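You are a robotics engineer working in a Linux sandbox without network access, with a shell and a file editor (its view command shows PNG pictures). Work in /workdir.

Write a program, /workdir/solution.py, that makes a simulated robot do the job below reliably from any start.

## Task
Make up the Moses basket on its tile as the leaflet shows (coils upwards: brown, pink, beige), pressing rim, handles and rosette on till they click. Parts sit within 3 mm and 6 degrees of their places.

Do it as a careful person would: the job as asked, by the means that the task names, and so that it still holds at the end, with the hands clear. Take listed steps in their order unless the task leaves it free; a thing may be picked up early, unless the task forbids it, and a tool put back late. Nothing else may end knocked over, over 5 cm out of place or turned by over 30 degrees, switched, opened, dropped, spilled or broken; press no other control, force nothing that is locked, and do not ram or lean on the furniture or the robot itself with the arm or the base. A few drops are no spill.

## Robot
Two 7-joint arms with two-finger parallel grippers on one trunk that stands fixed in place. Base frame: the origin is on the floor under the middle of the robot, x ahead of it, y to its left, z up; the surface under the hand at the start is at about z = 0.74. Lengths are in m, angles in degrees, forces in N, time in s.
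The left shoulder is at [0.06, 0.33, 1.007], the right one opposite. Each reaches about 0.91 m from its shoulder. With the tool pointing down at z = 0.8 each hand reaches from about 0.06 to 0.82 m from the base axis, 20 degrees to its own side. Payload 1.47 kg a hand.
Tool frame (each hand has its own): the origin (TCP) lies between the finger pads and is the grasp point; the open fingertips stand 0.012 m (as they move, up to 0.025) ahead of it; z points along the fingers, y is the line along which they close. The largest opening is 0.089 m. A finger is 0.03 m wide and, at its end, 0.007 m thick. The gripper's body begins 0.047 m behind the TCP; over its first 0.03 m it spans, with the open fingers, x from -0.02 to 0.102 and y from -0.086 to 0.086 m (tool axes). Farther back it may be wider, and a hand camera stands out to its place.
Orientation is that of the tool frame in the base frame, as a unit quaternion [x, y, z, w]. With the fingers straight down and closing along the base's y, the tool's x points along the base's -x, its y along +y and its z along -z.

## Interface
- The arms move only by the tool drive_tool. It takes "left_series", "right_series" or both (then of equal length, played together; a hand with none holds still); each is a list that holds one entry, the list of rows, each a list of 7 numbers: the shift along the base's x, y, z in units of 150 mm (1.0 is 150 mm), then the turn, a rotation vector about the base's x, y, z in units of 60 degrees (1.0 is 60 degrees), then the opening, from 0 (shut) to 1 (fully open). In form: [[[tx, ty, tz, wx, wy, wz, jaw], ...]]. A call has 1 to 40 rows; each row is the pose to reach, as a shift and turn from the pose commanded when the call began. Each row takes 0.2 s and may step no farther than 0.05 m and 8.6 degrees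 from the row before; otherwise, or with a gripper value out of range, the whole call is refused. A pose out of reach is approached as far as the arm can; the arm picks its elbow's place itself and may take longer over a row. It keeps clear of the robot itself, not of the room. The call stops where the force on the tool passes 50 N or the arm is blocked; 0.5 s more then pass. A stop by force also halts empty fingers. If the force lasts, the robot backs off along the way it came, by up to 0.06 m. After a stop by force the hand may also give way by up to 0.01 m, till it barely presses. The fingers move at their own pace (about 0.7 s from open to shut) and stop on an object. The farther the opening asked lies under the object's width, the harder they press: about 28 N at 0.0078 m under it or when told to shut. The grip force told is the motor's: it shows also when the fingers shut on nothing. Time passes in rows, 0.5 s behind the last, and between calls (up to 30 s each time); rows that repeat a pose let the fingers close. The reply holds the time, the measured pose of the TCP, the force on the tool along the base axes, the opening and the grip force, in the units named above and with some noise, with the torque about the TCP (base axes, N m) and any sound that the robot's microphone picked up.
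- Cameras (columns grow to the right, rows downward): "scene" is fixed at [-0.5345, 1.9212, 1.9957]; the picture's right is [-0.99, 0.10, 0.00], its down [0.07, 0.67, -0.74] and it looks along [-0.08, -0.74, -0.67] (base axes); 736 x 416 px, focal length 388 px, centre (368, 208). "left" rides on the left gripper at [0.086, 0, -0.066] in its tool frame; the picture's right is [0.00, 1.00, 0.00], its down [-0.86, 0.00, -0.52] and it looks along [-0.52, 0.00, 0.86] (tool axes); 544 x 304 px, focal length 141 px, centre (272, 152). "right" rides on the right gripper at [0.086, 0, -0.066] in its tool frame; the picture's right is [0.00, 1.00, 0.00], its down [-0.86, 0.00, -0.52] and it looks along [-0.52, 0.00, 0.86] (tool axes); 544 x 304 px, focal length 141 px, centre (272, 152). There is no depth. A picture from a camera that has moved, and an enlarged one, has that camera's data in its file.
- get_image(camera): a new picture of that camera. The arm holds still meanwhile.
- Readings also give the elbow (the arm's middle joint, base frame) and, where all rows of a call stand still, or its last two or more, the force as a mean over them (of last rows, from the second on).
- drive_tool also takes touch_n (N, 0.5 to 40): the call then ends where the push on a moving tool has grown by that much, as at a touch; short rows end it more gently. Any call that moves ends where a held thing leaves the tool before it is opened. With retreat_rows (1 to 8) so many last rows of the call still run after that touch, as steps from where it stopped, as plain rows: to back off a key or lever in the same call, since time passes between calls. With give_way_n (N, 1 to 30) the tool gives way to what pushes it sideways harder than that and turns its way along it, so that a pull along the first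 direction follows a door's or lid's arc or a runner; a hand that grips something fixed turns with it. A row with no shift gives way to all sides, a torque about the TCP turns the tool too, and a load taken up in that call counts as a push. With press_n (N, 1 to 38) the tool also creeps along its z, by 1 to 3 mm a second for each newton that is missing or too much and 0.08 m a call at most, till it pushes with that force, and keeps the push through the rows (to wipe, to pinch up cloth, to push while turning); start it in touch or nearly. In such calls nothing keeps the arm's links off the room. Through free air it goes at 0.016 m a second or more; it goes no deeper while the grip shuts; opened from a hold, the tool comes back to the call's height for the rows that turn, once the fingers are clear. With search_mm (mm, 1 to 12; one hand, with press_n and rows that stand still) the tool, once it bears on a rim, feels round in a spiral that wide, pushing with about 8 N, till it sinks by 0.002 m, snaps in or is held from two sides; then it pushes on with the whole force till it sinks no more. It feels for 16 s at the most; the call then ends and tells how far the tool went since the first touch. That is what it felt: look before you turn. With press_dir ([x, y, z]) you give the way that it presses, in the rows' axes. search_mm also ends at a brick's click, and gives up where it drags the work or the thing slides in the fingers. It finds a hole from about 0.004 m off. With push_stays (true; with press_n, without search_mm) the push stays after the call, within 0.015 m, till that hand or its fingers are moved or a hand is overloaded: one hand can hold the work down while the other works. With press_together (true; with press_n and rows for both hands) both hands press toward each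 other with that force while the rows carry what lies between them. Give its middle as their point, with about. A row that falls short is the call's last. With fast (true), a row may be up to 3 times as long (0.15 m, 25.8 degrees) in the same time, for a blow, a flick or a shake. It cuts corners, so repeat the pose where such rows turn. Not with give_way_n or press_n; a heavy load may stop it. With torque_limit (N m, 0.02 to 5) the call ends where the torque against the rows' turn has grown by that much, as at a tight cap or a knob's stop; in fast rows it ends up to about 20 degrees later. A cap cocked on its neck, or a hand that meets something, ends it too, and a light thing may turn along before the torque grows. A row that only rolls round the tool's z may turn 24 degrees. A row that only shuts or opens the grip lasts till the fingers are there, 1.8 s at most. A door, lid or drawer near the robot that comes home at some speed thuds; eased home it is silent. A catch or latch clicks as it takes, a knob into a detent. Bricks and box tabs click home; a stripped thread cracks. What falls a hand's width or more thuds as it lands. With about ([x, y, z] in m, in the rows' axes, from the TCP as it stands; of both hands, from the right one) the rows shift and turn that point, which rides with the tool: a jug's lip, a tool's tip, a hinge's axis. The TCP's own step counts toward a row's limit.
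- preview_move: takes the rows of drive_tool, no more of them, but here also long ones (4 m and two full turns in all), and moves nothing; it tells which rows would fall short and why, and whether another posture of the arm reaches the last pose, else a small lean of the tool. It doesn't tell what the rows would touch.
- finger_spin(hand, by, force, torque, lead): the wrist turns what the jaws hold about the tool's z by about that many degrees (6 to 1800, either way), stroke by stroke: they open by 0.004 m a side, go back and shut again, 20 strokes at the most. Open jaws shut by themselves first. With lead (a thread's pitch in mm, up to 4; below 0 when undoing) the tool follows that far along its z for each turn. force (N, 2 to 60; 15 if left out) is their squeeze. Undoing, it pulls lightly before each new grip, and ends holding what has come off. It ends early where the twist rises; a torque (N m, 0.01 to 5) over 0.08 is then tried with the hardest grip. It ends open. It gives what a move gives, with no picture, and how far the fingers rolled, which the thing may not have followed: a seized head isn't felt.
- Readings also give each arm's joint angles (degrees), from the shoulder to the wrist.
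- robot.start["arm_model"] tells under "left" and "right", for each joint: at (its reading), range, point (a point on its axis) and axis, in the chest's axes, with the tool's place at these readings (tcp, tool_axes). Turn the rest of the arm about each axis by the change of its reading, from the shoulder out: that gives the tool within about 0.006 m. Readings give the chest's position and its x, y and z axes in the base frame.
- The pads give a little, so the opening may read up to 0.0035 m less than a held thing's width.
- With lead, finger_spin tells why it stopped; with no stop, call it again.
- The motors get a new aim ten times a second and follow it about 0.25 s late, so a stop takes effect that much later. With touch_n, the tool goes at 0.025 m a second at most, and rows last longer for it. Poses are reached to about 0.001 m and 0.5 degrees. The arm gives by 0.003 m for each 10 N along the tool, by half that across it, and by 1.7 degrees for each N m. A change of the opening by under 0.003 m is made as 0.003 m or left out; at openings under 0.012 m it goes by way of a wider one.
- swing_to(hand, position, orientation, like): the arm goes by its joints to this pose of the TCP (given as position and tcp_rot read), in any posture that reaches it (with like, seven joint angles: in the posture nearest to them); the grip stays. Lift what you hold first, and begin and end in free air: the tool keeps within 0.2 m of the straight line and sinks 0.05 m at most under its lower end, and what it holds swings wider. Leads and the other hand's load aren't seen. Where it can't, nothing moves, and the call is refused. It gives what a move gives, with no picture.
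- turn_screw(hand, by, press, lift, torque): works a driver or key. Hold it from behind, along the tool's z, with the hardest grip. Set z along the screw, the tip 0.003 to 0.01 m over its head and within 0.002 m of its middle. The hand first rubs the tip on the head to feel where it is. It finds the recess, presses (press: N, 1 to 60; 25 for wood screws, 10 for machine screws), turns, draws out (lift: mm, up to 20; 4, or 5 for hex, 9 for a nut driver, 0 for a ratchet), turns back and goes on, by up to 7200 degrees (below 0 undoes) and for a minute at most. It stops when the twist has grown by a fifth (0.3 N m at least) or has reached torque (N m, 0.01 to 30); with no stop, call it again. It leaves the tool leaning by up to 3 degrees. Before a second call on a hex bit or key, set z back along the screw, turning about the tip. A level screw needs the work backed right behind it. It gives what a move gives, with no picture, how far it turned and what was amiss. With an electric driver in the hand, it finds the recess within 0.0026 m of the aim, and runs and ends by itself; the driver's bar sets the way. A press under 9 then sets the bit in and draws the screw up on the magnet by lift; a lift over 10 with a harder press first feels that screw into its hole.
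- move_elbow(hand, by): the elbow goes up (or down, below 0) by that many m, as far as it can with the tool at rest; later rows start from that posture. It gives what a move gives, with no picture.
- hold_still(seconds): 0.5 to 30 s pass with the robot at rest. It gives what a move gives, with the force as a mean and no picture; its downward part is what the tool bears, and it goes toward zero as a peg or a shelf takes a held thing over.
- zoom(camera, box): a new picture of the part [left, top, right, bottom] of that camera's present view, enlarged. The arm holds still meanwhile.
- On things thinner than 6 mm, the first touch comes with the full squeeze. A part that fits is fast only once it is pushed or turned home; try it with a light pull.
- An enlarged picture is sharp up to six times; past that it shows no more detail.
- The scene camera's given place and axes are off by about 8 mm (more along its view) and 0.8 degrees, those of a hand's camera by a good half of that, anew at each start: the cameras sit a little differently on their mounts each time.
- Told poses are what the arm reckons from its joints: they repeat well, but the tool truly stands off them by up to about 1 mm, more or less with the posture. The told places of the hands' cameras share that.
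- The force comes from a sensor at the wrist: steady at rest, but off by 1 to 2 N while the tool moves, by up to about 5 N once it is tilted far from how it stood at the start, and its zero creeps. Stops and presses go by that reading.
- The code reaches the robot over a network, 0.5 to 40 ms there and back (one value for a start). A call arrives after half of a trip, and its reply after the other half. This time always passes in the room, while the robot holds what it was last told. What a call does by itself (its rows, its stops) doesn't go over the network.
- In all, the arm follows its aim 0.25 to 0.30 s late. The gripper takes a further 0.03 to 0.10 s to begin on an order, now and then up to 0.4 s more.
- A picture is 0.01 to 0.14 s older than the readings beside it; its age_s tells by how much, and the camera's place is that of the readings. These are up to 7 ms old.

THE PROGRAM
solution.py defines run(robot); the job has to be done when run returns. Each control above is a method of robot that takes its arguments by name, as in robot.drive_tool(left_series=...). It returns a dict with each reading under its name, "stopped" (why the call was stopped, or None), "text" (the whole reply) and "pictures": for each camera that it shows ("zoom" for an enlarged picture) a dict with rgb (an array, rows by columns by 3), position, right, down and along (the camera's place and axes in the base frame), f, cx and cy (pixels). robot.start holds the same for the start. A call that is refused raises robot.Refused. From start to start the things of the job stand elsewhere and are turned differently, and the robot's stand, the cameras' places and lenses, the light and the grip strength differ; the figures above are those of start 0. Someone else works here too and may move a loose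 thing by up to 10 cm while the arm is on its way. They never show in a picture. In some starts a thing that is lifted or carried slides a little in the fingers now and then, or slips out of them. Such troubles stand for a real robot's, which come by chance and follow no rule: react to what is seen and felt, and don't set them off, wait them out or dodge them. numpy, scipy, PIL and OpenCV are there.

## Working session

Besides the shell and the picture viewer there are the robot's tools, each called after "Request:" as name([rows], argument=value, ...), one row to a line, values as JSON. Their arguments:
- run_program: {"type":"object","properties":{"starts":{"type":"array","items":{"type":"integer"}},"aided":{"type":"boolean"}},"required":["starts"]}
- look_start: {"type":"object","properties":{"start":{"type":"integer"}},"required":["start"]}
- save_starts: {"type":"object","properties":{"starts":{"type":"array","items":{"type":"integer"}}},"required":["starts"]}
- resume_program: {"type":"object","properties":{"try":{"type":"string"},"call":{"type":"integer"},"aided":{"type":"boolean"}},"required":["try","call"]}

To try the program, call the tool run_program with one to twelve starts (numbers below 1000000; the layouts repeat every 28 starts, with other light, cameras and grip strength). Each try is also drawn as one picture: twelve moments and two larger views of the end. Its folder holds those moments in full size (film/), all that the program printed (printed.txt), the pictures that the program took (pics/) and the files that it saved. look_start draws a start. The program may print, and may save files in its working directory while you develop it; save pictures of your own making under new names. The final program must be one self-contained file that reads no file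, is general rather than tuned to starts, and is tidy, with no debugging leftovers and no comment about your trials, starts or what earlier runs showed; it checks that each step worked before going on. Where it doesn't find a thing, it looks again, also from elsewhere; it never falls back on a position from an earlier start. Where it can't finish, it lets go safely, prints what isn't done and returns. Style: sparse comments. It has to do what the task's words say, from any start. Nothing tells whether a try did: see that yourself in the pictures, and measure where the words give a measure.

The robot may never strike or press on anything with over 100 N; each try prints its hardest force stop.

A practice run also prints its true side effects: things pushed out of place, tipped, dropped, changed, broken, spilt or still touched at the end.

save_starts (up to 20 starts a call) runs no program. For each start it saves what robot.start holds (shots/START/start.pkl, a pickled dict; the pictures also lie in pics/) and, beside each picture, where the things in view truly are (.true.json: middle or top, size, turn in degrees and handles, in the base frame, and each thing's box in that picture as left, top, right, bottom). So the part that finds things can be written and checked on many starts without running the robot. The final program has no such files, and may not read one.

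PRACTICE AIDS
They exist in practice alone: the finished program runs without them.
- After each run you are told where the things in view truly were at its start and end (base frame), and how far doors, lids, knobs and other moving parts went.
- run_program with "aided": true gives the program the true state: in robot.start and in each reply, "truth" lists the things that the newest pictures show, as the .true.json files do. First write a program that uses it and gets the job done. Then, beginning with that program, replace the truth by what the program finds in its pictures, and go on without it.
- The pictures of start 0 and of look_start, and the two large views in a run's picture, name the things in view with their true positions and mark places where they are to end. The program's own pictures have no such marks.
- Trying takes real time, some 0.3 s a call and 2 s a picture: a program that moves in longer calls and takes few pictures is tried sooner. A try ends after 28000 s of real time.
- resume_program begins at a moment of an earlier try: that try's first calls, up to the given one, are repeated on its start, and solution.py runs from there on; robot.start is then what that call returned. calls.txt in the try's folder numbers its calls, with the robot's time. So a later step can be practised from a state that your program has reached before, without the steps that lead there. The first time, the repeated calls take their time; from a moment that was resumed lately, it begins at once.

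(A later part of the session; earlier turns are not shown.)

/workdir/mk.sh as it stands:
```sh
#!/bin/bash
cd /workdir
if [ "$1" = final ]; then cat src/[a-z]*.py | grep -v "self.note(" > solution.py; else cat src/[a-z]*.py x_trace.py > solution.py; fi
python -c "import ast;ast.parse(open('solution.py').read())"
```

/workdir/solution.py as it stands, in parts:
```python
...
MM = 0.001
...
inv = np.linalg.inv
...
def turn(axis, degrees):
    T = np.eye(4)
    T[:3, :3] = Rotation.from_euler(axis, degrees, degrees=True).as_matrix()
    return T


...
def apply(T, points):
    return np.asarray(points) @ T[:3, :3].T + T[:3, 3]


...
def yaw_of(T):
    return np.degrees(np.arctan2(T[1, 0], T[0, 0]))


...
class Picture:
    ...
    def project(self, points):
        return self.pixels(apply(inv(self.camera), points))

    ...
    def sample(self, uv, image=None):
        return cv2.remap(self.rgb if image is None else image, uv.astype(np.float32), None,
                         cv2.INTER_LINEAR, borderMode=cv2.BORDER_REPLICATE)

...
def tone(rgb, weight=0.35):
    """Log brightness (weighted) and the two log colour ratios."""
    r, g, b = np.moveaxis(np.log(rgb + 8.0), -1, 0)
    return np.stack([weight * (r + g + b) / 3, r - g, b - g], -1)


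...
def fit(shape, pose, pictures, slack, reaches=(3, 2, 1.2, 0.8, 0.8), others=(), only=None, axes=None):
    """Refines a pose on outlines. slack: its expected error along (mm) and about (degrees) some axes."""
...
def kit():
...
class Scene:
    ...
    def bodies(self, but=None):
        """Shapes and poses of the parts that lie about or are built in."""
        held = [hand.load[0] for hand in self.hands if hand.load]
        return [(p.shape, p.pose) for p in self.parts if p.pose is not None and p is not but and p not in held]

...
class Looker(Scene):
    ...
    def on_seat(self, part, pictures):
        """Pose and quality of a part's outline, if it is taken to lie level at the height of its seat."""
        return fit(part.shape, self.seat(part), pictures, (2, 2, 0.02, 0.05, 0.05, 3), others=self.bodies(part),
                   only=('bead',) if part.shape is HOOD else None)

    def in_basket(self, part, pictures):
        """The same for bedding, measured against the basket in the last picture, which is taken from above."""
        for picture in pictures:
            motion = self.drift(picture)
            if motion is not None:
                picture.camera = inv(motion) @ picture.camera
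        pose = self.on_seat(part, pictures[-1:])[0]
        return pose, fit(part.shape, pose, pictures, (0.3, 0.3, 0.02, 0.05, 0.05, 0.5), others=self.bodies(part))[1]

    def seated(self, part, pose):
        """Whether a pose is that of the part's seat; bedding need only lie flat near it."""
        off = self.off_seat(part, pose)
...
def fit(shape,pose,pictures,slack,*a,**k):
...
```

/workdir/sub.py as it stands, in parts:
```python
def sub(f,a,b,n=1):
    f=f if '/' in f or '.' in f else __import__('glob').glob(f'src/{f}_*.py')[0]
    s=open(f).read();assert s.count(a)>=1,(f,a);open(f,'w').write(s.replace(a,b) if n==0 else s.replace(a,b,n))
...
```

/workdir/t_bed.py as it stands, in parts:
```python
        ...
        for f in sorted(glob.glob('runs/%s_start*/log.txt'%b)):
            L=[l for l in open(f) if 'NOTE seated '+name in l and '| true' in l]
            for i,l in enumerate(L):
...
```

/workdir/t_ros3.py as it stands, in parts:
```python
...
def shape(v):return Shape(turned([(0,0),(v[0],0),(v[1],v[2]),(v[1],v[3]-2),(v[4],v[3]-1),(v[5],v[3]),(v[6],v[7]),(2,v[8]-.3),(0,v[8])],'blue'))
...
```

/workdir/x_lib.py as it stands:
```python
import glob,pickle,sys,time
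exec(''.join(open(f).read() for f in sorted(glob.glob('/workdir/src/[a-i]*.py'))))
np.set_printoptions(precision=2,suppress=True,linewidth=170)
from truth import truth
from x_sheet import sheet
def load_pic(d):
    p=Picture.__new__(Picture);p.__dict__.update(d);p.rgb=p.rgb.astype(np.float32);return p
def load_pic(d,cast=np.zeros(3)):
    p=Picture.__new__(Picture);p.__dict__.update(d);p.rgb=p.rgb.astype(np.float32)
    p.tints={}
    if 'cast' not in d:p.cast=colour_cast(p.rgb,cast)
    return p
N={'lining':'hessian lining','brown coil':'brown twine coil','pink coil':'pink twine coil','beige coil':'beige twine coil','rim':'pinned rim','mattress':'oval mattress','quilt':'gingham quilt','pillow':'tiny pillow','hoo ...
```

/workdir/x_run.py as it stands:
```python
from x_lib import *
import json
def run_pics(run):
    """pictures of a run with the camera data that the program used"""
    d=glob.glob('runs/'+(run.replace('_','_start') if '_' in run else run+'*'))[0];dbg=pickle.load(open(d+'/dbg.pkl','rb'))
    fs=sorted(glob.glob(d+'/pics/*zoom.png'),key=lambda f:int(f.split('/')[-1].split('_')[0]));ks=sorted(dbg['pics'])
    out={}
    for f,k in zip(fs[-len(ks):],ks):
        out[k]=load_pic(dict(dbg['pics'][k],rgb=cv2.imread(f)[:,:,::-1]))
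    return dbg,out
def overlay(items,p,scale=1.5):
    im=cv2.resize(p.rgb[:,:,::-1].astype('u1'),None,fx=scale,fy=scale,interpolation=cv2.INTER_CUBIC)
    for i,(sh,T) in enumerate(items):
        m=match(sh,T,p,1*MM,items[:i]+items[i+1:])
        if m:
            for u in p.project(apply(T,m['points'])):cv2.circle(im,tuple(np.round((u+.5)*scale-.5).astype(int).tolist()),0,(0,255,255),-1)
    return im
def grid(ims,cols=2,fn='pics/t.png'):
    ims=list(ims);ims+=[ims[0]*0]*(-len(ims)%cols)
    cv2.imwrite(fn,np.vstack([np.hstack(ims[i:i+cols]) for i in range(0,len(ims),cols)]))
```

```bash
cd /workdir && for r in runs/040_start* runs/045_start*; do echo -n "$(basename $r): "; grep -h "NOTE seated \(quilt\|pillow\)" $r/log.txt | sed 's/NOTE seated //' | python -c "
import sys,re
for l in sys.stdin:
    n=[float(x) for x in re.findall(r'-?\d+\.\d*(?:e-?\d+)?',l)]
    print(l.split()[0][0],'(%.1f %.1f y%.1f q%.2f/%.2f)'%(n[0],n[1],n[5],n[6],n[7]),end=' ')
print()"; done; cat t_bed.py | head -60
```

```text
040_start55: q (0.4 -1.0 y0.3 q0.60/0.60) p (-0.7 -1.0 y-0.2 q0.51/0.84) 
040_start56: q (0.2 -0.7 y0.0 q0.67/0.71) p (0.5 -1.0 y0.7 q0.71/0.79) 
040_start57: q (-0.5 0.1 y0.4 q0.64/0.66) p (-0.2 -0.1 y-2.6 q0.57/0.66) 
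040_start58: 
040_start59: q (0.5 0.5 y-1.2 q0.81/0.80) p (1.8 -0.4 y-0.6 q0.75/0.83) p (1.4 -0.3 y-0.6 q0.87/0.94) 
040_start60: q (0.6 0.3 y-1.4 q0.82/0.78) p (2.2 -0.4 y-0.7 q0.72/0.80) p (2.0 -0.4 y0.0 q0.90/0.91) p (0.7 0.2 y-0.0 q0.93/0.94) 
040_start61: q (0.5 -0.8 y0.1 q0.85/0.87) p (2.8 0.3 y-0.0 q0.65/0.74) p (1.9 -0.1 y-0.7 q0.87/0.92) p (1.1 -0.1 y0.1 q0.89/0.87) 
040_start62: q (-1.2 -0.5 y-0.7 q0.72/0.75) p (0.4 0.4 y-1.1 q0.72/0.80) 
040_start63: 
040_start64: q (-0.1 0.6 y1.1 q0.70/0.66) p (-0.8 0.5 y0.3 q0.91/0.90) 
040_start65: q (-0.7 -0.2 y-0.8 q0.73/0.76) p (0.6 -1.4 y0.1 q0.79/0.82) p (0.3 -1.1 y0.1 q0.90/0.94) 
040_start66: q (0.1 0.2 y1.9 q0.75/0.72) p (1.7 0.2 y3.0 q0.77/0.89) p (1.7 -0.1 y2.2 q0.89/0.94) p (1.3 -0.6 y1.7 q0.90/0.89) 
045_start67: q (0.2 0.5 y-0.7 q0.71/0.78) p (-0.4 0.1 y-0.2 q0.82/0.86) 
045_start68: q (-0.2 -0.1 y0.4 q0.82/0.86) p (-0.2 -0.2 y-1.1 q0.76/0.80) 
045_start69: q (-0.3 0.1 y-0.3 q0.86/0.87) p (1.9 0.8 y-0.3 q0.76/0.80) p (1.0 0.5 y-0.1 q0.89/0.94) 
045_start70: q (0.3 0.3 y1.8 q0.62/0.66) p (1.8 0.7 y-0.3 q0.71/0.80) p (1.4 0.8 y0.2 q0.93/0.94) p (0.6 0.3 y0.1 q0.88/0.95) 
045_start71: q (2.1 -0.6 y-1.6 q0.52/0.62) q (0.5 -0.6 y-2.2 q0.45/0.61) p (0.3 -1.4 y-0.1 q0.89/0.91) 
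045_start72: q (1.1 0.7 y-0.7 q0.84/0.67) p (1.5 0.5 y-0.8 q0.67/0.79) p (1.0 0.2 y-0.0 q0.84/0.94) 
045_start73: q (-0.1 -0.3 y-0.3 q0.65/0.63) p (-0.2 -0.8 y-0.5 q0.77/0.87) 
045_start74: q (0.2 0.4 y-1.2 q0.70/0.65) p (0.1 0.2 y0.4 q0.81/0.84) 
045_start75: q (-0.5 0.3 y-1.1 q0.77/0.84) p (0.9 0.2 y-0.7 q0.78/0.82) 
045_start76: q (0.1 0.1 y-0.7 q0.68/0.70) p (0.9 0.1 y-0.7 q0.73/0.79) 
045_start77: q (1.3 -0.0 y-1.2 q0.73/0.75) p (1.9 0.2 y0.1 q0.81/0.83) p (1.6 0.1 y0.4 q0.91/0.95) p (0.8 0.1 y-0.1 q0.91/0.96) 
045_start78: q (-1.3 -0.2 y-0.8 q0.71/0.82) p (0.3 -0.7 y0.3 q0.78/0.80) 
import sys,re,glob,numpy as np
np.set_printoptions(precision=1,suppress=True,linewidth=200)
for name in('mattress','quilt','pillow'):
    rows=[]
    for b in sys.argv[1:]:
        for f in sorted(glob.glob('runs/%s_start*/log.txt'%b)):
            L=[l for l in open(f) if 'NOTE seated '+name in l and '| true' in l]
            for i,l in enumerate(L):
                a=[np.array(x.split(),float) for x in re.findall(r'\[([^\]]*)\]',l)]
                q=float(l.split(']')[2].split()[0]);y,t=map(int,re.search(r'y(-?\d+) t(-?\d+)',l).groups())
                if t<3:rows.append((f.split('/')[1].replace('_start','_'),i,*a[0][:2],a[1][2],*a[2][:2],y,q))
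    A=np.array([r[2:] for r in rows]);first=np.array([r[1]==0 for r in rows])
    print(name,len(A),'true first mean',A[first,3:6].mean(0),'sd',A[first,3:6].std(0),'| vision-true mean',(A[:,:3]-A[:,3:6]).mean(0),'sd',(A[:,:3]-A[:,3:6]).std(0))
    for r,a in zip(rows,A):
        if np.abs(a[:2]-a[3:5]).max()>1.5 or abs(a[2]-a[5])>2.5:print('   ',r[0],r[1],'vision',a[:3],'true',a[3:6],'q %.2f'%a[6])
```

```bash
cd /workdir && cat > t_q71.py <<'E'
from x_run import *
dbg,P=run_pics('045_71')
F=dbg['fits']
print(type(F),len(F))
for i in (183,184,185,189,190,191):
    f=F[i]
    print(i,[type(x).__name__ for x in f] if not isinstance(f,dict) else list(f))
E
python t_q71.py; grep -n "fits" x_trace.py | head
```

```text
<class 'dict'> 382
183 ['who', 'pose', 'T', 'q', 'name', 'pics']
184 ['who', 'pose', 'T', 'q', 'name', 'pics']
185 ['who', 'pose', 'T', 'q', 'name', 'pics']
189 ['who', 'pose', 'T', 'q', 'name', 'pics']
190 ['who', 'pose', 'T', 'q', 'name', 'pics']
191 ['who', 'pose', 'T', 'q', 'name', 'pics']
38:        _S.setdefault('fits',{})[_S['k']]=dict(who=who,pose=pose,T=T,q=q,name=_S.get('part'),pics=[p.n for p in pictures])
137:    pickle.dump(dict(hunts=_S.get('hunts'),checks=_S.get('checks'),ims=_S.get('ims'),fits=_S.get('fits'),pics=_S.get('pics'),fix={h.side:h.fix for h in j.hands},bench=j.bench and (j.bench.board,j.bench.tile),poses={p.name:p.pose for p in j.parts}),open('dbg.pkl','wb'))
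```

```bash
cd /workdir && cat > t_q71.py <<'E'
from x_run import *
import solution as S
dbg,P=run_pics('045_71')
F=dbg['fits']
Q=[p for p in S.kit() if p.name=='quilt'][0].shape
ims=[]
for i in (184,190):
    f=F[i]
    for n in f['pics']:
        ims.append(overlay([(Q,f['T'])],P[n],1.4))
print([im.shape for im in ims])
h=min(im.shape[0] for im in ims);w=min(im.shape[1] for im in ims)
grid([cv2.resize(im,(w,h)) for im in ims])
E
python t_q71.py
```

```text
[(426, 762, 3), (426, 762, 3), (426, 762, 3), (426, 762, 3)]
```

View /workdir/pics/t.png

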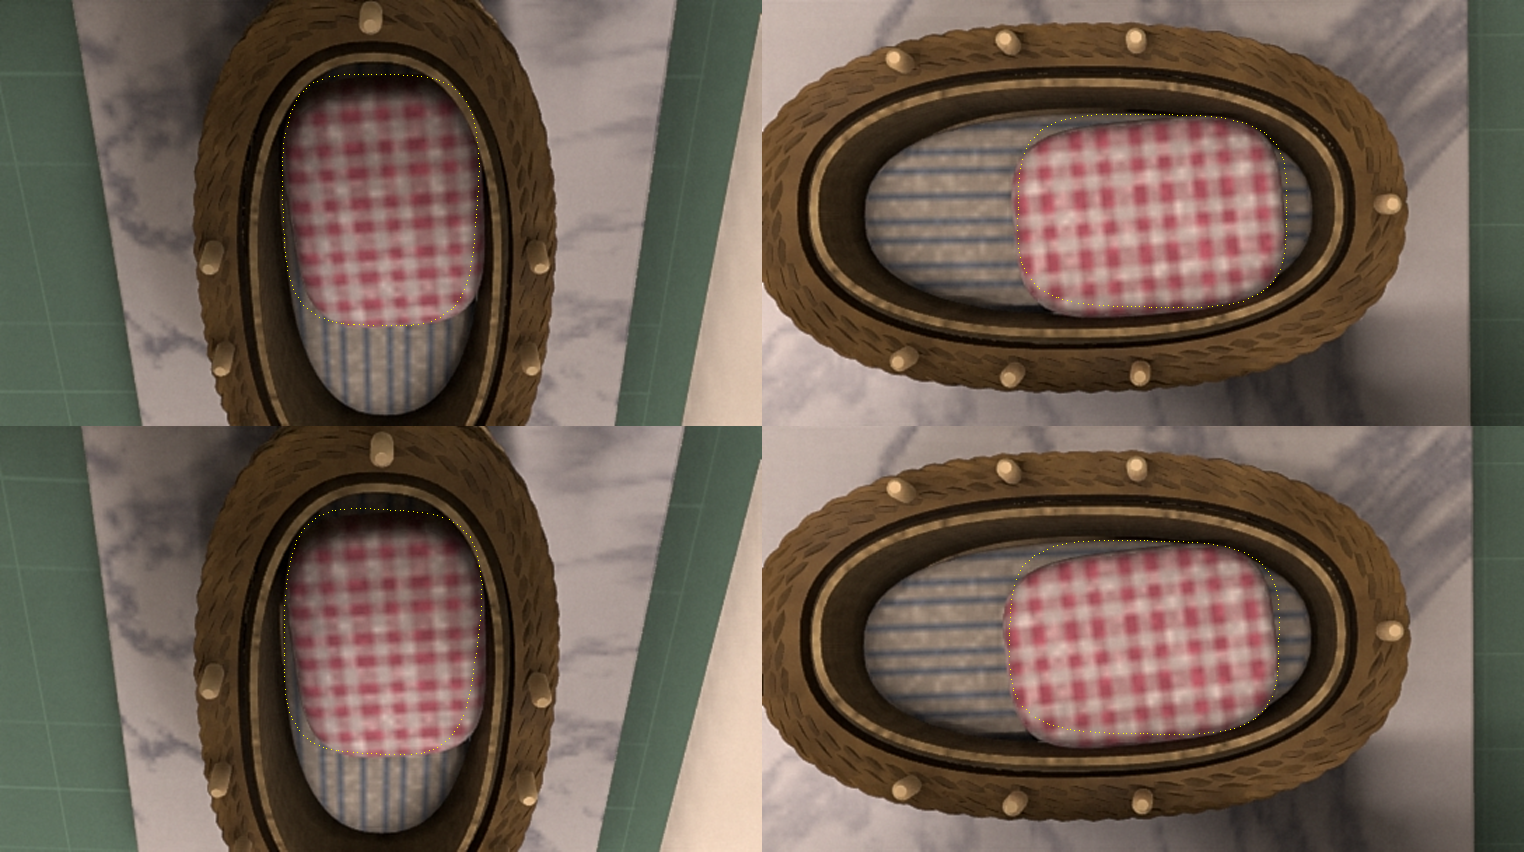

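```bash
cd /workdir && cat src/d_vision.py; grep -n "QUILT\|PILLOW" src/*.py
```

```text
# ---------------------------------------------------------------- pictures and outlines

class Picture:
    """A hand camera's picture with the camera's corrected place."""

    def __init__(self, data, fix, bias, opening, cast):
        self.rgb = np.asarray(data['rgb']).astype(np.float32)
        self.f, self.centre = data['f'], np.array([data['cx'], data['cy']]) - 0.5
        self.told = shift(*(data['position'] + bias))
        axes = np.array([data['right'], data['down'], data['along']]).T
        self.told[:3, :3] = Rotation.from_matrix(axes).as_matrix()
        self.tool = self.told @ inv(MOUNT)
        self.camera = self.told @ fix
        self.opening = opening
        self.size = np.array(self.rgb.shape[1::-1])
        self.cast, self.tints = colour_cast(self.rgb, cast), {}

    def pixels(self, local):
        return self.centre + self.f * local[..., :2] / np.maximum(local[..., 2:], 0.01)

    def project(self, points):
        return self.pixels(apply(inv(self.camera), points))

    def inside(self, uv, margin=0.0):
        return ((uv >= margin) & (uv <= self.size - 1 - margin)).all(-1)

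    def ground(self, z):
        """The corners of the box on a level plane that the picture covers."""
        uv = box_corners((0, 0, 1), (*self.size, 1))[:, :2]
        rays = np.c_[(uv - self.centre) / self.f, np.ones(len(uv))] @ self.camera[:3, :3].T
        ways = rays[:, :2] / np.maximum(-rays[:, 2:], 0.1) * (self.camera[2, 3] - z)
        xy = self.camera[:2, 3] + np.clip(ways, -0.4, 0.4)
        return xy.min(0), xy.max(0)

    def sample(self, uv, image=None):
        return cv2.remap(self.rgb if image is None else image, uv.astype(np.float32), None,
                         cv2.INTER_LINEAR, borderMode=cv2.BORDER_REPLICATE)

    def finger_mask(self):
        mask = np.zeros(self.rgb.shape[:2], np.uint8)
        if self.opening is not None:
            for low, high in gripper_boxes(self.opening, self.opening, 1.2 * MM):
                uv = self.project(apply(self.tool, box_corners(low, high)))
                cv2.fillConvexPoly(mask, cv2.convexHull(np.round(uv).astype(np.int32)), 1)
        return mask


def tone(rgb, weight=0.35):
    """Log brightness (weighted) and the two log colour ratios."""
    r, g, b = np.moveaxis(np.log(rgb + 8.0), -1, 0)
    return np.stack([weight * (r + g + b) / 3, r - g, b - g], -1)


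def rough_cast(rgb):
    """About how the light and the camera tint a wide picture, judged by the pale table where that is not burnt out."""
    shades = tone(np.float32(rgb), 1.0)[np.max(rgb, -1) < 250]
    light = shades[shades[:, 0] >= np.percentile(shades[:, 0], 85)]
    return np.median(light, 0) * (0, 1, 1) - (0, 0.06, -0.1)


def colour_cast(rgb, rough):
    """The tint of a picture, judged by the green board if enough of that shows."""
    shades = tone(cv2.blur(rgb, (5, 5))[::4, ::4], 0.0).reshape(-1, 3) - rough
    green = shades[(shades[:, 1] < 0) & (shades.sum(1) < -0.23)]
    return rough + np.median(green, 0) - (0, -0.19, -0.17) if len(green) > 0.08 * len(shades) else rough


def paint(size, polygons, depths, values):
    image = np.full(size[::-1], -1, np.int32)
    polygons = np.round(np.clip(polygons, -4000, 4000) * 8).astype(np.int32)
    for i in np.argsort(-depths):
        cv2.fillConvexPoly(image, polygons[i], int(values[i]), shift=3)
    return image


def outline(shape, pose, picture, others=(), spacing=1.0 * MM):
    """Points on a shape's visible outline: edge indices, shares along them and outward normals."""
    to_camera = inv(picture.camera)
    local = apply(to_camera @ pose, shape.points)
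    uv = picture.pixels(local)
    e = shape.edges
    along = uv[e[:, 1]] - uv[e[:, 0]]
    length = np.linalg.norm(along, axis=1)
    normal = np.c_[along[:, 1], -along[:, 0]] / np.maximum(length, 1e-9)[:, None]
    middle = (uv[e[:, 0]] + uv[e[:, 1]]) / 2
    one, two = (np.sum(((uv[e[:, k]] + uv[e[:, k + 1]]) / 2 - middle) * normal, 1) for k in (2, 4))
    folds = np.flatnonzero((one * two > 0) & (length > 1e-3))
    scale = picture.f / local[:, 2].mean()
    ends = np.cumsum(length[folds])
    steps = np.arange(0.5, ends[-1] / (spacing * scale)) * spacing * scale
    k = np.searchsorted(ends, steps)
    edge, share = folds[k], ((ends[k] - steps) / length[folds[k]])[:, None]
    normal = -normal[edge] * np.sign(one[edge])[:, None]
    point = local[e[edge, 0]] * (1 - share) + local[e[edge, 1]] * share
    where = picture.pixels(point)

    faces = np.vstack([local[shape.quads]] + [apply(to_camera @ T, s.points)[s.quads] for s, T in others])
    ids = paint(picture.size, picture.pixels(faces), faces[:, :, 2].mean(1), np.arange(len(faces)))
    outside = np.clip(np.round(where + 2.0 * normal).astype(int), 0, picture.size - 1)
    face = ids[outside[:, 1], outside[:, 0]]
    plane = np.cross(faces[face, 2] - faces[face, 0], faces[face, 3] - faces[face, 1])
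    ray = np.c_[(outside - picture.centre) / picture.f, np.ones(len(face))]
    depth = np.sum(plane * faces[face].mean(1), 1) / (np.sum(plane * ray, 1) + 1e-15)
    depth = np.clip(depth, faces[face, :, 2].min(1), faces[face, :, 2].max(1))
    own = face < len(shape.quads)
    alike = own & (shape.colours[shape.quads[face * own, 0]] == shape.colours[e[edge, 0]])
    keep = (face < 0) | ((depth > point[:, 2] + 0.5 * MM) & ~alike)
    keep &= picture.inside(where, 4) & (picture.finger_mask()[outside[:, 1], outside[:, 0]] == 0)
    return edge[keep], share[keep], normal[keep]


def find_edges(picture, where, normal, colours, reach, scale):
    """Searches along the normals for where each colour ends; gives offsets in px and strengths."""
    width = int(np.clip(round(0.8 * MM * scale), 2, 5))
    n = int(np.ceil(reach * scale)) + width + 1
    s = np.arange(-n, n + 1, dtype=float)
    tangent = normal[:, ::-1] * [1, -1]
    lines = where[:, None] + s[None, :, None] * normal[:, None]
    rgb = np.mean([picture.sample(lines + t * 0.3 * MM * scale * tangent[:, None])
                   for t in (-2, -1, 0, 1, 2)], 0)
    total = np.cumsum(np.pad(rgb, ((0, 0), (1, 0), (0, 0))), 1)
    means = (total[:, width:] - total[:, :-width]) / width
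    inner, outer = means[:, :-width - 1], means[:, width + 1:]
    s = s[width:-width]
    score = np.zeros(inner.shape[:2])
    for colour in set(colours):
        mine = colours == colour
        weight = 0.6 if colour in ('wood', 'bead', 'white') else 0.3
        depth = {'marble': 1.0, 'green': 1.0, 'bead': 2.5 * MM, 'blue': 2.5 * MM}.get(colour, 0.0) * scale
        own = np.median(tone(inner[mine, max(len(s) // 2 - 1 - int(depth), 0)], weight), 0)
        apart = [np.linalg.norm(tone(side[mine], weight) - own, axis=-1) for side in (outer, inner)]
        score[mine] = np.minimum(apart[0], 0.6) - np.minimum(apart[1], 0.6)
    best = np.argmax(score * np.exp(-0.5 * (s / (reach * scale)) ** 2), 1)
    rows = np.arange(len(best))
    contrast = inner[rows, best] - outer[rows, best]
    slope = -np.gradient(np.einsum('nsc,nc->ns', rgb, contrast), axis=1)[:, width:-width]
    slope = np.maximum(slope, 0) ** 2 + 1e-6
    offset = s[best]
    for _ in range(3):
        w = slope * np.exp(-0.5 * ((s - offset[:, None]) / (0.6 * width)) ** 2)
        offset = (w * s).sum(1) / w.sum(1)
    return offset, score[rows, best]


def match(shape, pose, picture, reach, others=(), only=None):
    """Outline points of a shape and where the picture shows them."""
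    edge, share, normal = outline(shape, pose, picture, others, min(1.0 * MM, shape.radius / 30))
    colours = shape.colours[shape.edges[edge, 0]]
    if only is not None:
        edge, share, normal, colours = (a[np.isin(colours, only)] for a in (edge, share, normal, colours))
    if len(edge) < 8:
        return None
    ends = shape.edges[edge, :2]
    points = shape.points[ends[:, 0]] * (1 - share) + shape.points[ends[:, 1]] * share
    where = picture.project(apply(pose, points))
    scale = picture.f / apply(inv(picture.camera) @ pose, shape.middle)[2]
    offset, strength = find_edges(picture, where, normal, colours, reach, scale)
    return dict(picture=picture, points=points, normal=normal, scale=scale, ends=ends, share=share,
                seen=where + offset[:, None] * normal, weight=np.clip((strength - 0.03) / 0.15, 0, 1))


def misfit(m, pixels):
    """Distances in mm between matched outline points and their edges."""
    return np.sum((pixels - m['seen']) * m['normal'], 1) / m['scale'] / MM


def adjust(v, place, matches, reach, noise):
    """Robust steps on the unknowns v, each expected within about 1 of 0; place(v) is the shape's pose.

    Blur may swell or shrink the whole outline a little. Gives v and the share of the outline that lies on an edge.
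    """
    if not matches:
        return v, 0.0

    def errors(v):
        T = place(v[1:])
        return 0.1 * v[0] + np.concatenate([misfit(m, m['picture'].project(apply(T, m['points']))) for m in matches])

    v, weight = np.r_[0.0, v], np.concatenate([m['weight'] for m in matches])
    for _ in range(4):
        r = errors(v)
        J = np.stack([(errors(v + d) - r) / 1e-3 for d in 1e-3 * np.eye(len(v))], 1)
        w = weight / (1 + (r / (0.35 * reach)) ** 2) ** 2 / (noise * reach) ** 2
        v = v - np.linalg.solve(J.T @ (J * w[:, None]) + np.eye(len(v)), J.T @ (w * r) + v)
    return v[1:], float(np.mean((np.abs(errors(v)) < max(0.5, 0.6 * reach)) & (weight > 0.2)))


def fit(shape, pose, pictures, slack, reaches=(3, 2, 1.2, 0.8, 0.8), others=(), only=None, axes=None):
    """Refines a pose on outlines. slack: its expected error along (mm) and about (degrees) some axes."""
    slack = np.r_[np.array(slack[:3]) * MM, np.radians(slack[3:])]
    axes = shift(*apply(pose, shape.middle)) if axes is None else axes

    def place(v):
        return axes @ twist(v * slack) @ inv(axes) @ pose

    v, quality = np.zeros(6), 0.0
    for reach in reaches:
        matches = [match(shape, place(v), p, reach * MM, others, only) for p in pictures]
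        v, quality = adjust(v, place, [m for m in matches if m], reach, 0.6)
    return place(v), quality
```

```bash
cd /workdir && grep -n "quilt" src/*.py; cat > t_ging.py <<'E'
from x_run import *
import solution as S, re
Q=[p for p in S.kit() if p.name=='quilt'][0].shape
def checks(pose,picture):
    x,y=np.meshgrid(np.arange(-18,18.1,0.4),np.arange(-12,12.1,0.4))
    pts=np.stack([x*MM,y*MM,np.full_like(x,Q.high[2])],-1)
    red=S.tone(picture.sample(picture.project(apply(pose,pts.reshape(-1,3))).reshape(*x.shape,2)))[...,1]
    w=np.outer(np.hanning(x.shape[0]),np.hanning(x.shape[1]))
    red=(red-np.average(red,weights=w))*w
    best=[]
    for pitch in np.arange(3.5,9,0.25):
      for a in np.arange(-30,30.1,0.5):
        c,s=np.cos(np.radians(a)),np.sin(np.radians(a))
        p=[abs(np.sum(red*np.exp(2j*np.pi*u/pitch)))/np.sum(w) for u in (c*x+s*y,c*y-s*x)]
        best.append((sum(p),a,pitch,p[0],p[1]))
    return max(best)
for run in sys.argv[1:]:
    try:dbg,P=run_pics(run)
    except Exception as e:print(run,e);continue
    for i,f in dbg['fits'].items():
        if f['who']=='in_basket' and f['name']=='quilt':
            r=checks(f['T'],P[f['pics'][-1]])
            print(run,i,'fit yaw %.1f q %.2f'%(S.yaw_of(f['T']),f['q']),'checks yaw %.1f'%(S.yaw_of(f['T'])+r[1]),'d %.1f pitch %.2f amp %.3f %.3f'%(r[1:]))
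E
python t_ging.py 045_{67..78} 040_{55,56,57,59,60,61,62,64,65,66}
```

```text
src/e_parts.py:11:        self.bedding = name in ('mattress', 'quilt', 'pillow')
src/e_parts.py:62:        Part('quilt', Shape(cushion(22.85, 16.38, 8.7, 3.68, 2, 'gingham')), 'gingham', (9.3, 0, 23.6)),
src/i_job.py:581:        """Draws the quilt or the pillow onto its seat with the fingertips pressed lightly on it."""
src/i_job.py:790:        """Whether the quilt or the pillow lies off its seat by over some share of what the leaflet allows."""
045_67 191 fit yaw -89.8 q 0.71 checks yaw -89.3 d 0.5 pitch 5.00 amp 0.072 0.066
045_68 203 fit yaw -90.1 q 0.82 checks yaw -91.1 d -1.0 pitch 5.00 amp 0.071 0.066
045_69 174 fit yaw -90.5 q 0.86 checks yaw -90.5 d 0.0 pitch 5.00 amp 0.071 0.065
045_70 155 fit yaw -88.2 q 0.62 checks yaw -90.2 d -2.0 pitch 5.00 amp 0.071 0.065
045_71 184 fit yaw -91.1 q 0.52 checks yaw -85.1 d 6.0 pitch 5.00 amp 0.071 0.066
045_71 190 fit yaw -91.1 q 0.45 checks yaw -83.1 d 8.0 pitch 5.00 amp 0.071 0.066
045_72 167 fit yaw -91.4 q 0.84 checks yaw -90.9 d 0.5 pitch 5.00 amp 0.069 0.063
045_73 143 fit yaw -89.3 q 0.65 checks yaw -89.3 d 0.0 pitch 5.00 amp 0.072 0.066
045_74 159 fit yaw -90.5 q 0.70 checks yaw -89.5 d 1.0 pitch 5.00 amp 0.070 0.065
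045_75 183 fit yaw -89.5 q 0.77 checks yaw -89.0 d 0.5 pitch 5.00 amp 0.074 0.068
045_76 173 fit yaw -91.0 q 0.68 checks yaw -91.0 d 0.0 pitch 5.00 amp 0.073 0.067
045_77 179 fit yaw -91.4 q 0.73 checks yaw -90.9 d 0.5 pitch 5.00 amp 0.071 0.065
045_78 192 fit yaw -90.9 q 0.71 checks yaw -90.9 d 0.0 pitch 5.00 amp 0.070 0.065
040_55 145 fit yaw -88.7 q 0.60 checks yaw -89.2 d -0.5 pitch 5.00 amp 0.072 0.067
040_56 167 fit yaw -89.3 q 0.67 checks yaw -89.3 d 0.0 pitch 5.00 amp 0.073 0.067
040_57 187 fit yaw -90.0 q 0.64 checks yaw -90.5 d -0.5 pitch 5.00 amp 0.071 0.066
040_59 149 fit yaw -91.2 q 0.81 checks yaw -90.7 d 0.5 pitch 5.00 amp 0.071 0.065
040_60 152 fit yaw -90.9 q 0.82 checks yaw -90.4 d 0.5 pitch 5.00 amp 0.073 0.067
040_61 222 fit yaw -89.6 q 0.85 checks yaw -90.1 d -0.5 pitch 5.00 amp 0.072 0.066
040_62 146 fit yaw -90.9 q 0.72 checks yaw -90.9 d 0.0 pitch 5.00 amp 0.071 0.065
040_64 176 fit yaw -89.1 q 0.70 checks yaw -90.6 d -1.5 pitch 5.00 amp 0.070 0.065
040_65 143 fit yaw -90.1 q 0.73 checks yaw -90.1 d 0.0 pitch 5.00 amp 0.071 0.066
040_66 168 fit yaw -87.0 q 0.75 checks yaw -87.0 d 0.0 pitch 5.00 amp 0.071 0.066
```

```bash
cd /workdir
grep -n "^def \|^class " src/e_parts.py; sed -n '/^def pearl/,/^def /p' src/e_parts.py; sed -n '/^def apply/,/^def /p' src/a_head.py; cat sub.py
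```

```text
3:class Part:
50:def coil(a, b, colour):
54:def kit():
70:class Bench:
141:def ramp(values, low, high):
145:def evidence(picture, colour):
166:def tinted(picture, part, bench):
202:def on_plane(picture, points, z):
208:def plan_view(picture, image, centre, half, z, cell):
216:def stencil(xy, cell):
227:def spot(part, picture, bench, count=3):
265:def rim_way(rim, pictures):
274:def pearl(rosette, pictures):
288:def footprint(shape, pose):
292:def overlap(one, two):
296:def sort_out(parts, pictures, bench, taken):
311:def known_scene(picture, bodies):
322:def traces(part, picture, bodies, points):
337:def guesses(part, pictures, bench, bodies, near, count=6):
385:def find_board(pictures, z):
400:def calibrate(pictures, tile, z_slack):
def pearl(rosette, pictures):
    """How much pictures bear out (up to 1) or belie (down to -1) that the rosette's pale pearl is at its top."""
    t, votes = np.linspace(0, 2 * np.pi, 12, endpoint=False), []
    for picture in pictures:
        way = picture.camera[:3, 3] - rosette[:3, 3]
        facing = rosette[:3, 2] @ way / np.linalg.norm(way)
        if abs(facing) > 0.35:
            rounds = np.array([np.c_[r * np.cos(t), r * np.sin(t), 0 * t + 11.5 * (facing > 0)] for r in (0.8, 4.2)])
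            blue = picture.sample(picture.project(apply(rosette, rounds * MM)), evidence(picture, 'blue'))
            middle, round_it = blue[..., 0].mean(1)
            votes.append(round_it * (1 - 2 * middle if facing > 0 else middle - 1))
    return sum(votes) / max(len(votes), 1)


def footprint(shape, pose):
def apply(T, points):
    return np.asarray(points) @ T[:3, :3].T + T[:3, 3]


def rotvec(R):
def sub(f,a,b,n=1):
    f=f if '/' in f or '.' in f else __import__('glob').glob(f'src/{f}_*.py')[0]
    s=open(f).read();assert s.count(a)>=1,(f,a);open(f,'w').write(s.replace(a,b) if n==0 else s.replace(a,b,n))
def cut(f,a,b,new):
    """replace from a up to (not including) b"""
    f=f if '/' in f or '.' in f else __import__('glob').glob(f'src/{f}_*.py')[0]
    s=open(f).read();i=s.index(a);j=s.index(b,i+1) if b else len(s);open(f,'w').write(s[:i]+new+s[j:])
```

```bash
cd /workdir && python - <<'E'
from sub import *
sub('e','def footprint(shape, pose):','''def square_up(quilt, picture):
    """Turns the quilt's pose to where a picture shows its checks, which repeat every 5 mm."""
    x, y = np.meshgrid(np.linspace(-18, 18, 91), np.linspace(-12, 12, 61))
    top = apply(quilt, np.stack([x, y, 0 * x + 8.7], -1) * MM)
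    window = np.outer(*map(np.hanning, x.shape))
    red = tone(picture.sample(picture.project(top)))[..., 1]
    red = window * (red - np.average(red, weights=window))

    def strength(angle):
        turned = (x + 1j * y) * np.exp(-1j * np.radians(angle))
        return sum(abs(np.sum(red * np.exp(2j * np.pi * way / 5))) for way in (turned.real, turned.imag))

    return quilt @ turn('z', max(np.arange(-30, 30.1, 0.5), key=strength))


def footprint(shape, pose):''')
sub('i','''        pose = self.on_seat(part, pictures[-1:])[0]
        return pose, fit(''','''        pose = self.on_seat(part, pictures[-1:])[0]
        if part.name == 'quilt':
            pose = fit(part.shape, square_up(pose, pictures[-1]), pictures[-1:], (2, 2, 0.02, 0.05, 0.05, 0.05),
                       others=self.bodies(part))[0]
        return pose, fit(''')
E
./mk.sh final; cat x_lib.py | head -30
cat > t_ging2.py <<'E'
from x_run import *
import solution as S, re
parts=S.kit()
Q=[p for p in parts if p.name=='quilt'][0].shape
def phase(pose,picture):
    x,y=np.meshgrid(np.linspace(-18,18,91),np.linspace(-12,12,61))
    top=apply(pose,np.stack([x,y,0*x+8.7],-1)*MM);w=np.outer(*map(np.hanning,x.shape))
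    red=S.tone(picture.sample(picture.project(top)))[...,1];red=w*(red-np.average(red,weights=w))
    return np.array([np.angle(np.sum(red*np.exp(2j*np.pi*u/5)))*5/2/np.pi for u in (x,y)])
for run in sys.argv[1:]:
    dbg,P=run_pics(run);F=dbg['fits']
    for i,f in F.items():
        if f['who']=='in_basket' and f['name']=='quilt':
            seat=F[i-1]['pose'];tile=seat@inv(parts[6].seat)
            others=[(p.shape,tile@p.seat) for p in parts[:6]]
            pic=P[f['pics'][-1]];d=F[i-2];pic.camera=inv(d['T']@inv(d['pose']))@pic.camera
            a,qa=fit(Q,seat,[pic],(2,2,.02,.05,.05,3),others=others)
            b,qb=fit(Q,S.square_up(a,pic),[pic],(2,2,.02,.05,.05,.05),others=others)
            o=lambda T:'(%4.1f %4.1f y%4.1f)'%(*(inv(seat)@T)[:2,3]/MM,S.yaw_of(inv(seat)@T))
            print(run,i,o(a),'%.2f'%qa,'->',o(b),'%.2f'%qb,'phase',phase(b,pic).round(1))
E
sed -n 3,48p src/e_parts.py; python t_ging2.py 045_{67..78} 040_{55,56,57,59,60,61,62,64,65,66}
```

```text
import glob,pickle,sys,time
exec(''.join(open(f).read() for f in sorted(glob.glob('/workdir/src/[a-i]*.py'))))
np.set_printoptions(precision=2,suppress=True,linewidth=170)
from truth import truth
from x_sheet import sheet
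def load_pic(d):
    p=Picture.__new__(Picture);p.__dict__.update(d);p.rgb=p.rgb.astype(np.float32);return p
def load_pic(d,cast=np.zeros(3)):
    p=Picture.__new__(Picture);p.__dict__.update(d);p.rgb=p.rgb.astype(np.float32)
    p.tints={}
    if 'cast' not in d:p.cast=colour_cast(p.rgb,cast)
    return p
N={'lining':'hessian lining','brown coil':'brown twine coil','pink coil':'pink twine coil','beige coil':'beige twine coil','rim':'pinned rim','mattress':'oval mattress','quilt':'gingham quilt','pillow':'tiny pillow','hood':'gingham hood','first handle':'twine handle','second handle':'twine handle','rosette':'ribbon rosette'}
class Part:
    """seat: its place on the tile (x points to the foot end); period: the turn that leaves it alike;
    lying: how it lies when loose; entry: how far above its seat it meets the pins or the lining."""

    def __init__(self, name, shape, colour, seat, period=180, lying=np.eye(4), click=False):
        self.name, self.shape, self.colour, self.period, self.click = name, shape, colour, period, click
        self.seat = shift(*np.array(seat) * MM) @ (lying if shape is HOOD else np.eye(4))
        self.lying, self.about = lying, turn('z', period)
        self.bedding = name in ('mattress', 'quilt', 'pillow')
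        self.coil = name.endswith('coil')
        guide = 5.0 if shape is LINING else LINING_TOP if seat[2] < RIM_TOP else PIN_TOP
        self.entry = (guide - seat[2]) * MM - click * PROUD
        pins = [at for at in RIM_PINS if np.hypot(*(np.subtract(at, seat[:2]) * (1, shape is not HOOD))) < 11]
        self.pins = Shape(*[pin(at, 7.2) for at in pins]) if seat[2] == RIM_TOP else None
        self.pose, self.lost, self.placed, self.clicked = None, True, False, False

    def alike(self, pose):
        return [pose @ turn('z', yaw) for yaw in range(0, 360, self.period)]

    def nearest(self, pose, to):
        return min(self.alike(pose), key=lambda T: gap(T, to)[1])

    def middle(self, pose=None):
        return apply(self.pose if pose is None else pose, self.shape.middle)

    def askew(self, pose):
        """By how many degrees a pose is tipped from the way the part lies."""
        return min(tilt_of(T @ self.lying.T) for T in (pose, pose @ self.about))


LINING_TOP, RIM_TOP, PIN_TOP = 39.5, 39.6, 45.6
PROUD = 1.3 * MM
RIM_PINS = [(x, side * y) for x, y in ((-27.0, 23.4), (-10.0, 26.05), (10.0, 26.05)) for side in (1, -1)]
RIM_PINS.append((49.3, 0.0))

TILE = Shape(slab(75, 55, 10, 'marble'), *[pin((x, 0), 0, 2.0, 5.0, 1.2, 1.5, 'brass') for x in (-22, 22)])
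BOARD = Shape(slab(390, 160, 9, 'green'), *[pin((x, -110), 0) for x in (-300, -280, 280, 300)])
LINING = Shape(oval([(0, 0, 0), (46.4, 24.3, 0), (47.4, 25.3, 1), (47.4, 25.3, 4.5), (46.4, 24.3, 5.5),
                     (44, 22, 5.5), (44, 22, 21), (44, 22, 37), (42.6, 20.6, 39.3), (41.2, 19.2, 39.3),
                     (41, 19, 21), (41, 19, 5), (0, 0, 5)], 'brown', 2.4))
RIM = Shape(ring(53.07, 29.66, 44.8, 22.8, 7.2, 2.4, 0.3, 'brown'), *[pin(at, 7.2) for at in RIM_PINS])
MIDDLE_PINS = Shape(*[pin(at, 7.2) for at in RIM_PINS[2:6]])
HOOD = Shape(bead((0, 23.4)), bead((0, -23.4)), canopy(24.1, 7.8, 24.8, 24.5, 0.95, -17.7))
HANDLE = Shape(bead((10, 0)), bead((-10, 0)), arch(9.85, 9.0, 14.63, 25.78, 1.79))
ROSETTE = Shape(turned([(0, 0), (4.7, 0), (6.1, 1.7), (6.1, 7.5), (6.5, 8.5), (6.5, 9.5), (4, 11), (0, 11.5)], 'blue'))

045_67 191 ( 0.2  0.5 y-0.7) 0.90 -> ( 0.2  0.5 y-0.2) 0.93 phase [1.3 1.3]
045_68 203 (-0.2 -0.1 y 0.4) 0.88 -> (-0.2 -0.1 y-0.6) 0.89 phase [-1.2 -1. ]
045_69 174 (-0.3  0.2 y-0.4) 0.92 -> (-0.3  0.2 y-0.4) 0.92 phase [-1.1 -0.9]
045_70 155 ( 0.3  0.3 y 1.8) 0.71 -> ( 0.3  0.5 y-0.2) 0.77 phase [1.3 1.4]
045_71 184 ( 2.1 -0.6 y-1.6) 0.64 -> ( 2.2 -1.7 y 4.4) 0.88 phase [-1.3 -1.1]
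045_71 190 ( 0.5 -0.5 y-2.2) 0.60 -> ( 0.3 -1.9 y 5.8) 0.88 phase [-1.2 -1.2]
045_72 167 ( 1.1  0.7 y-0.7) 0.88 -> ( 1.1  0.7 y 0.3) 0.87 phase [1.3 1.2]
045_73 143 (-0.1 -0.3 y-0.3) 0.76 -> (-0.1 -0.3 y-0.3) 0.73 phase [1.2 1.3]
045_74 159 ( 0.2  0.4 y-1.2) 0.80 -> ( 0.2  0.3 y-0.2) 0.77 phase [1.3 1.3]
045_75 183 (-0.5  0.3 y-1.0) 0.92 -> (-0.5  0.3 y-0.5) 0.89 phase [-1.1 -1.2]
045_76 173 ( 0.1  0.1 y-0.7) 0.87 -> ( 0.1  0.1 y-0.7) 0.87 phase [1.3 1.3]
045_77 179 ( 1.3 -0.0 y-1.2) 0.83 -> ( 1.3 -0.0 y-0.7) 0.83 phase [1.2 1.2]
045_78 192 (-1.3 -0.2 y-0.8) 0.79 -> (-1.4 -0.2 y-0.8) 0.79 phase [-1.3 -1.1]
040_55 145 ( 0.4 -1.0 y 0.3) 0.71 -> ( 0.3 -1.0 y-0.2) 0.71 phase [1.2 1.3]
040_56 167 ( 0.2 -0.7 y 0.0) 0.83 -> ( 0.2 -0.7 y 0.0) 0.83 phase [1.3 1.2]
040_57 187 (-0.5  0.1 y 0.4) 0.76 -> (-0.5  0.1 y-0.1) 0.76 phase [1.3 1.3]
040_59 149 ( 0.5  0.4 y-1.2) 0.85 -> ( 0.5  0.4 y-0.7) 0.88 phase [-1.2 -1. ]
040_60 152 ( 0.6  0.3 y-1.4) 0.91 -> ( 0.6  0.3 y-0.9) 0.89 phase [-1.2 -1.2]
040_61 222 ( 0.5 -0.8 y 0.2) 0.94 -> ( 0.5 -0.8 y-0.3) 0.93 phase [-1.2 -1. ]
040_62 146 (-1.2 -0.5 y-0.7) 0.78 -> (-1.2 -0.5 y-0.7) 0.78 phase [1.4 1.5]
040_64 176 (-0.1  0.6 y 1.1) 0.79 -> (-0.1  0.8 y-0.4) 0.82 phase [1.2 1.4]
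040_65 143 (-0.7 -0.2 y-0.8) 0.85 -> (-0.7 -0.2 y-0.8) 0.84 phase [1.3 1.3]
040_66 168 ( 0.1  0.2 y 1.9) 0.84 -> ( 0.1  0.2 y 2.4) 0.84 phase [1.3 1.2]
```

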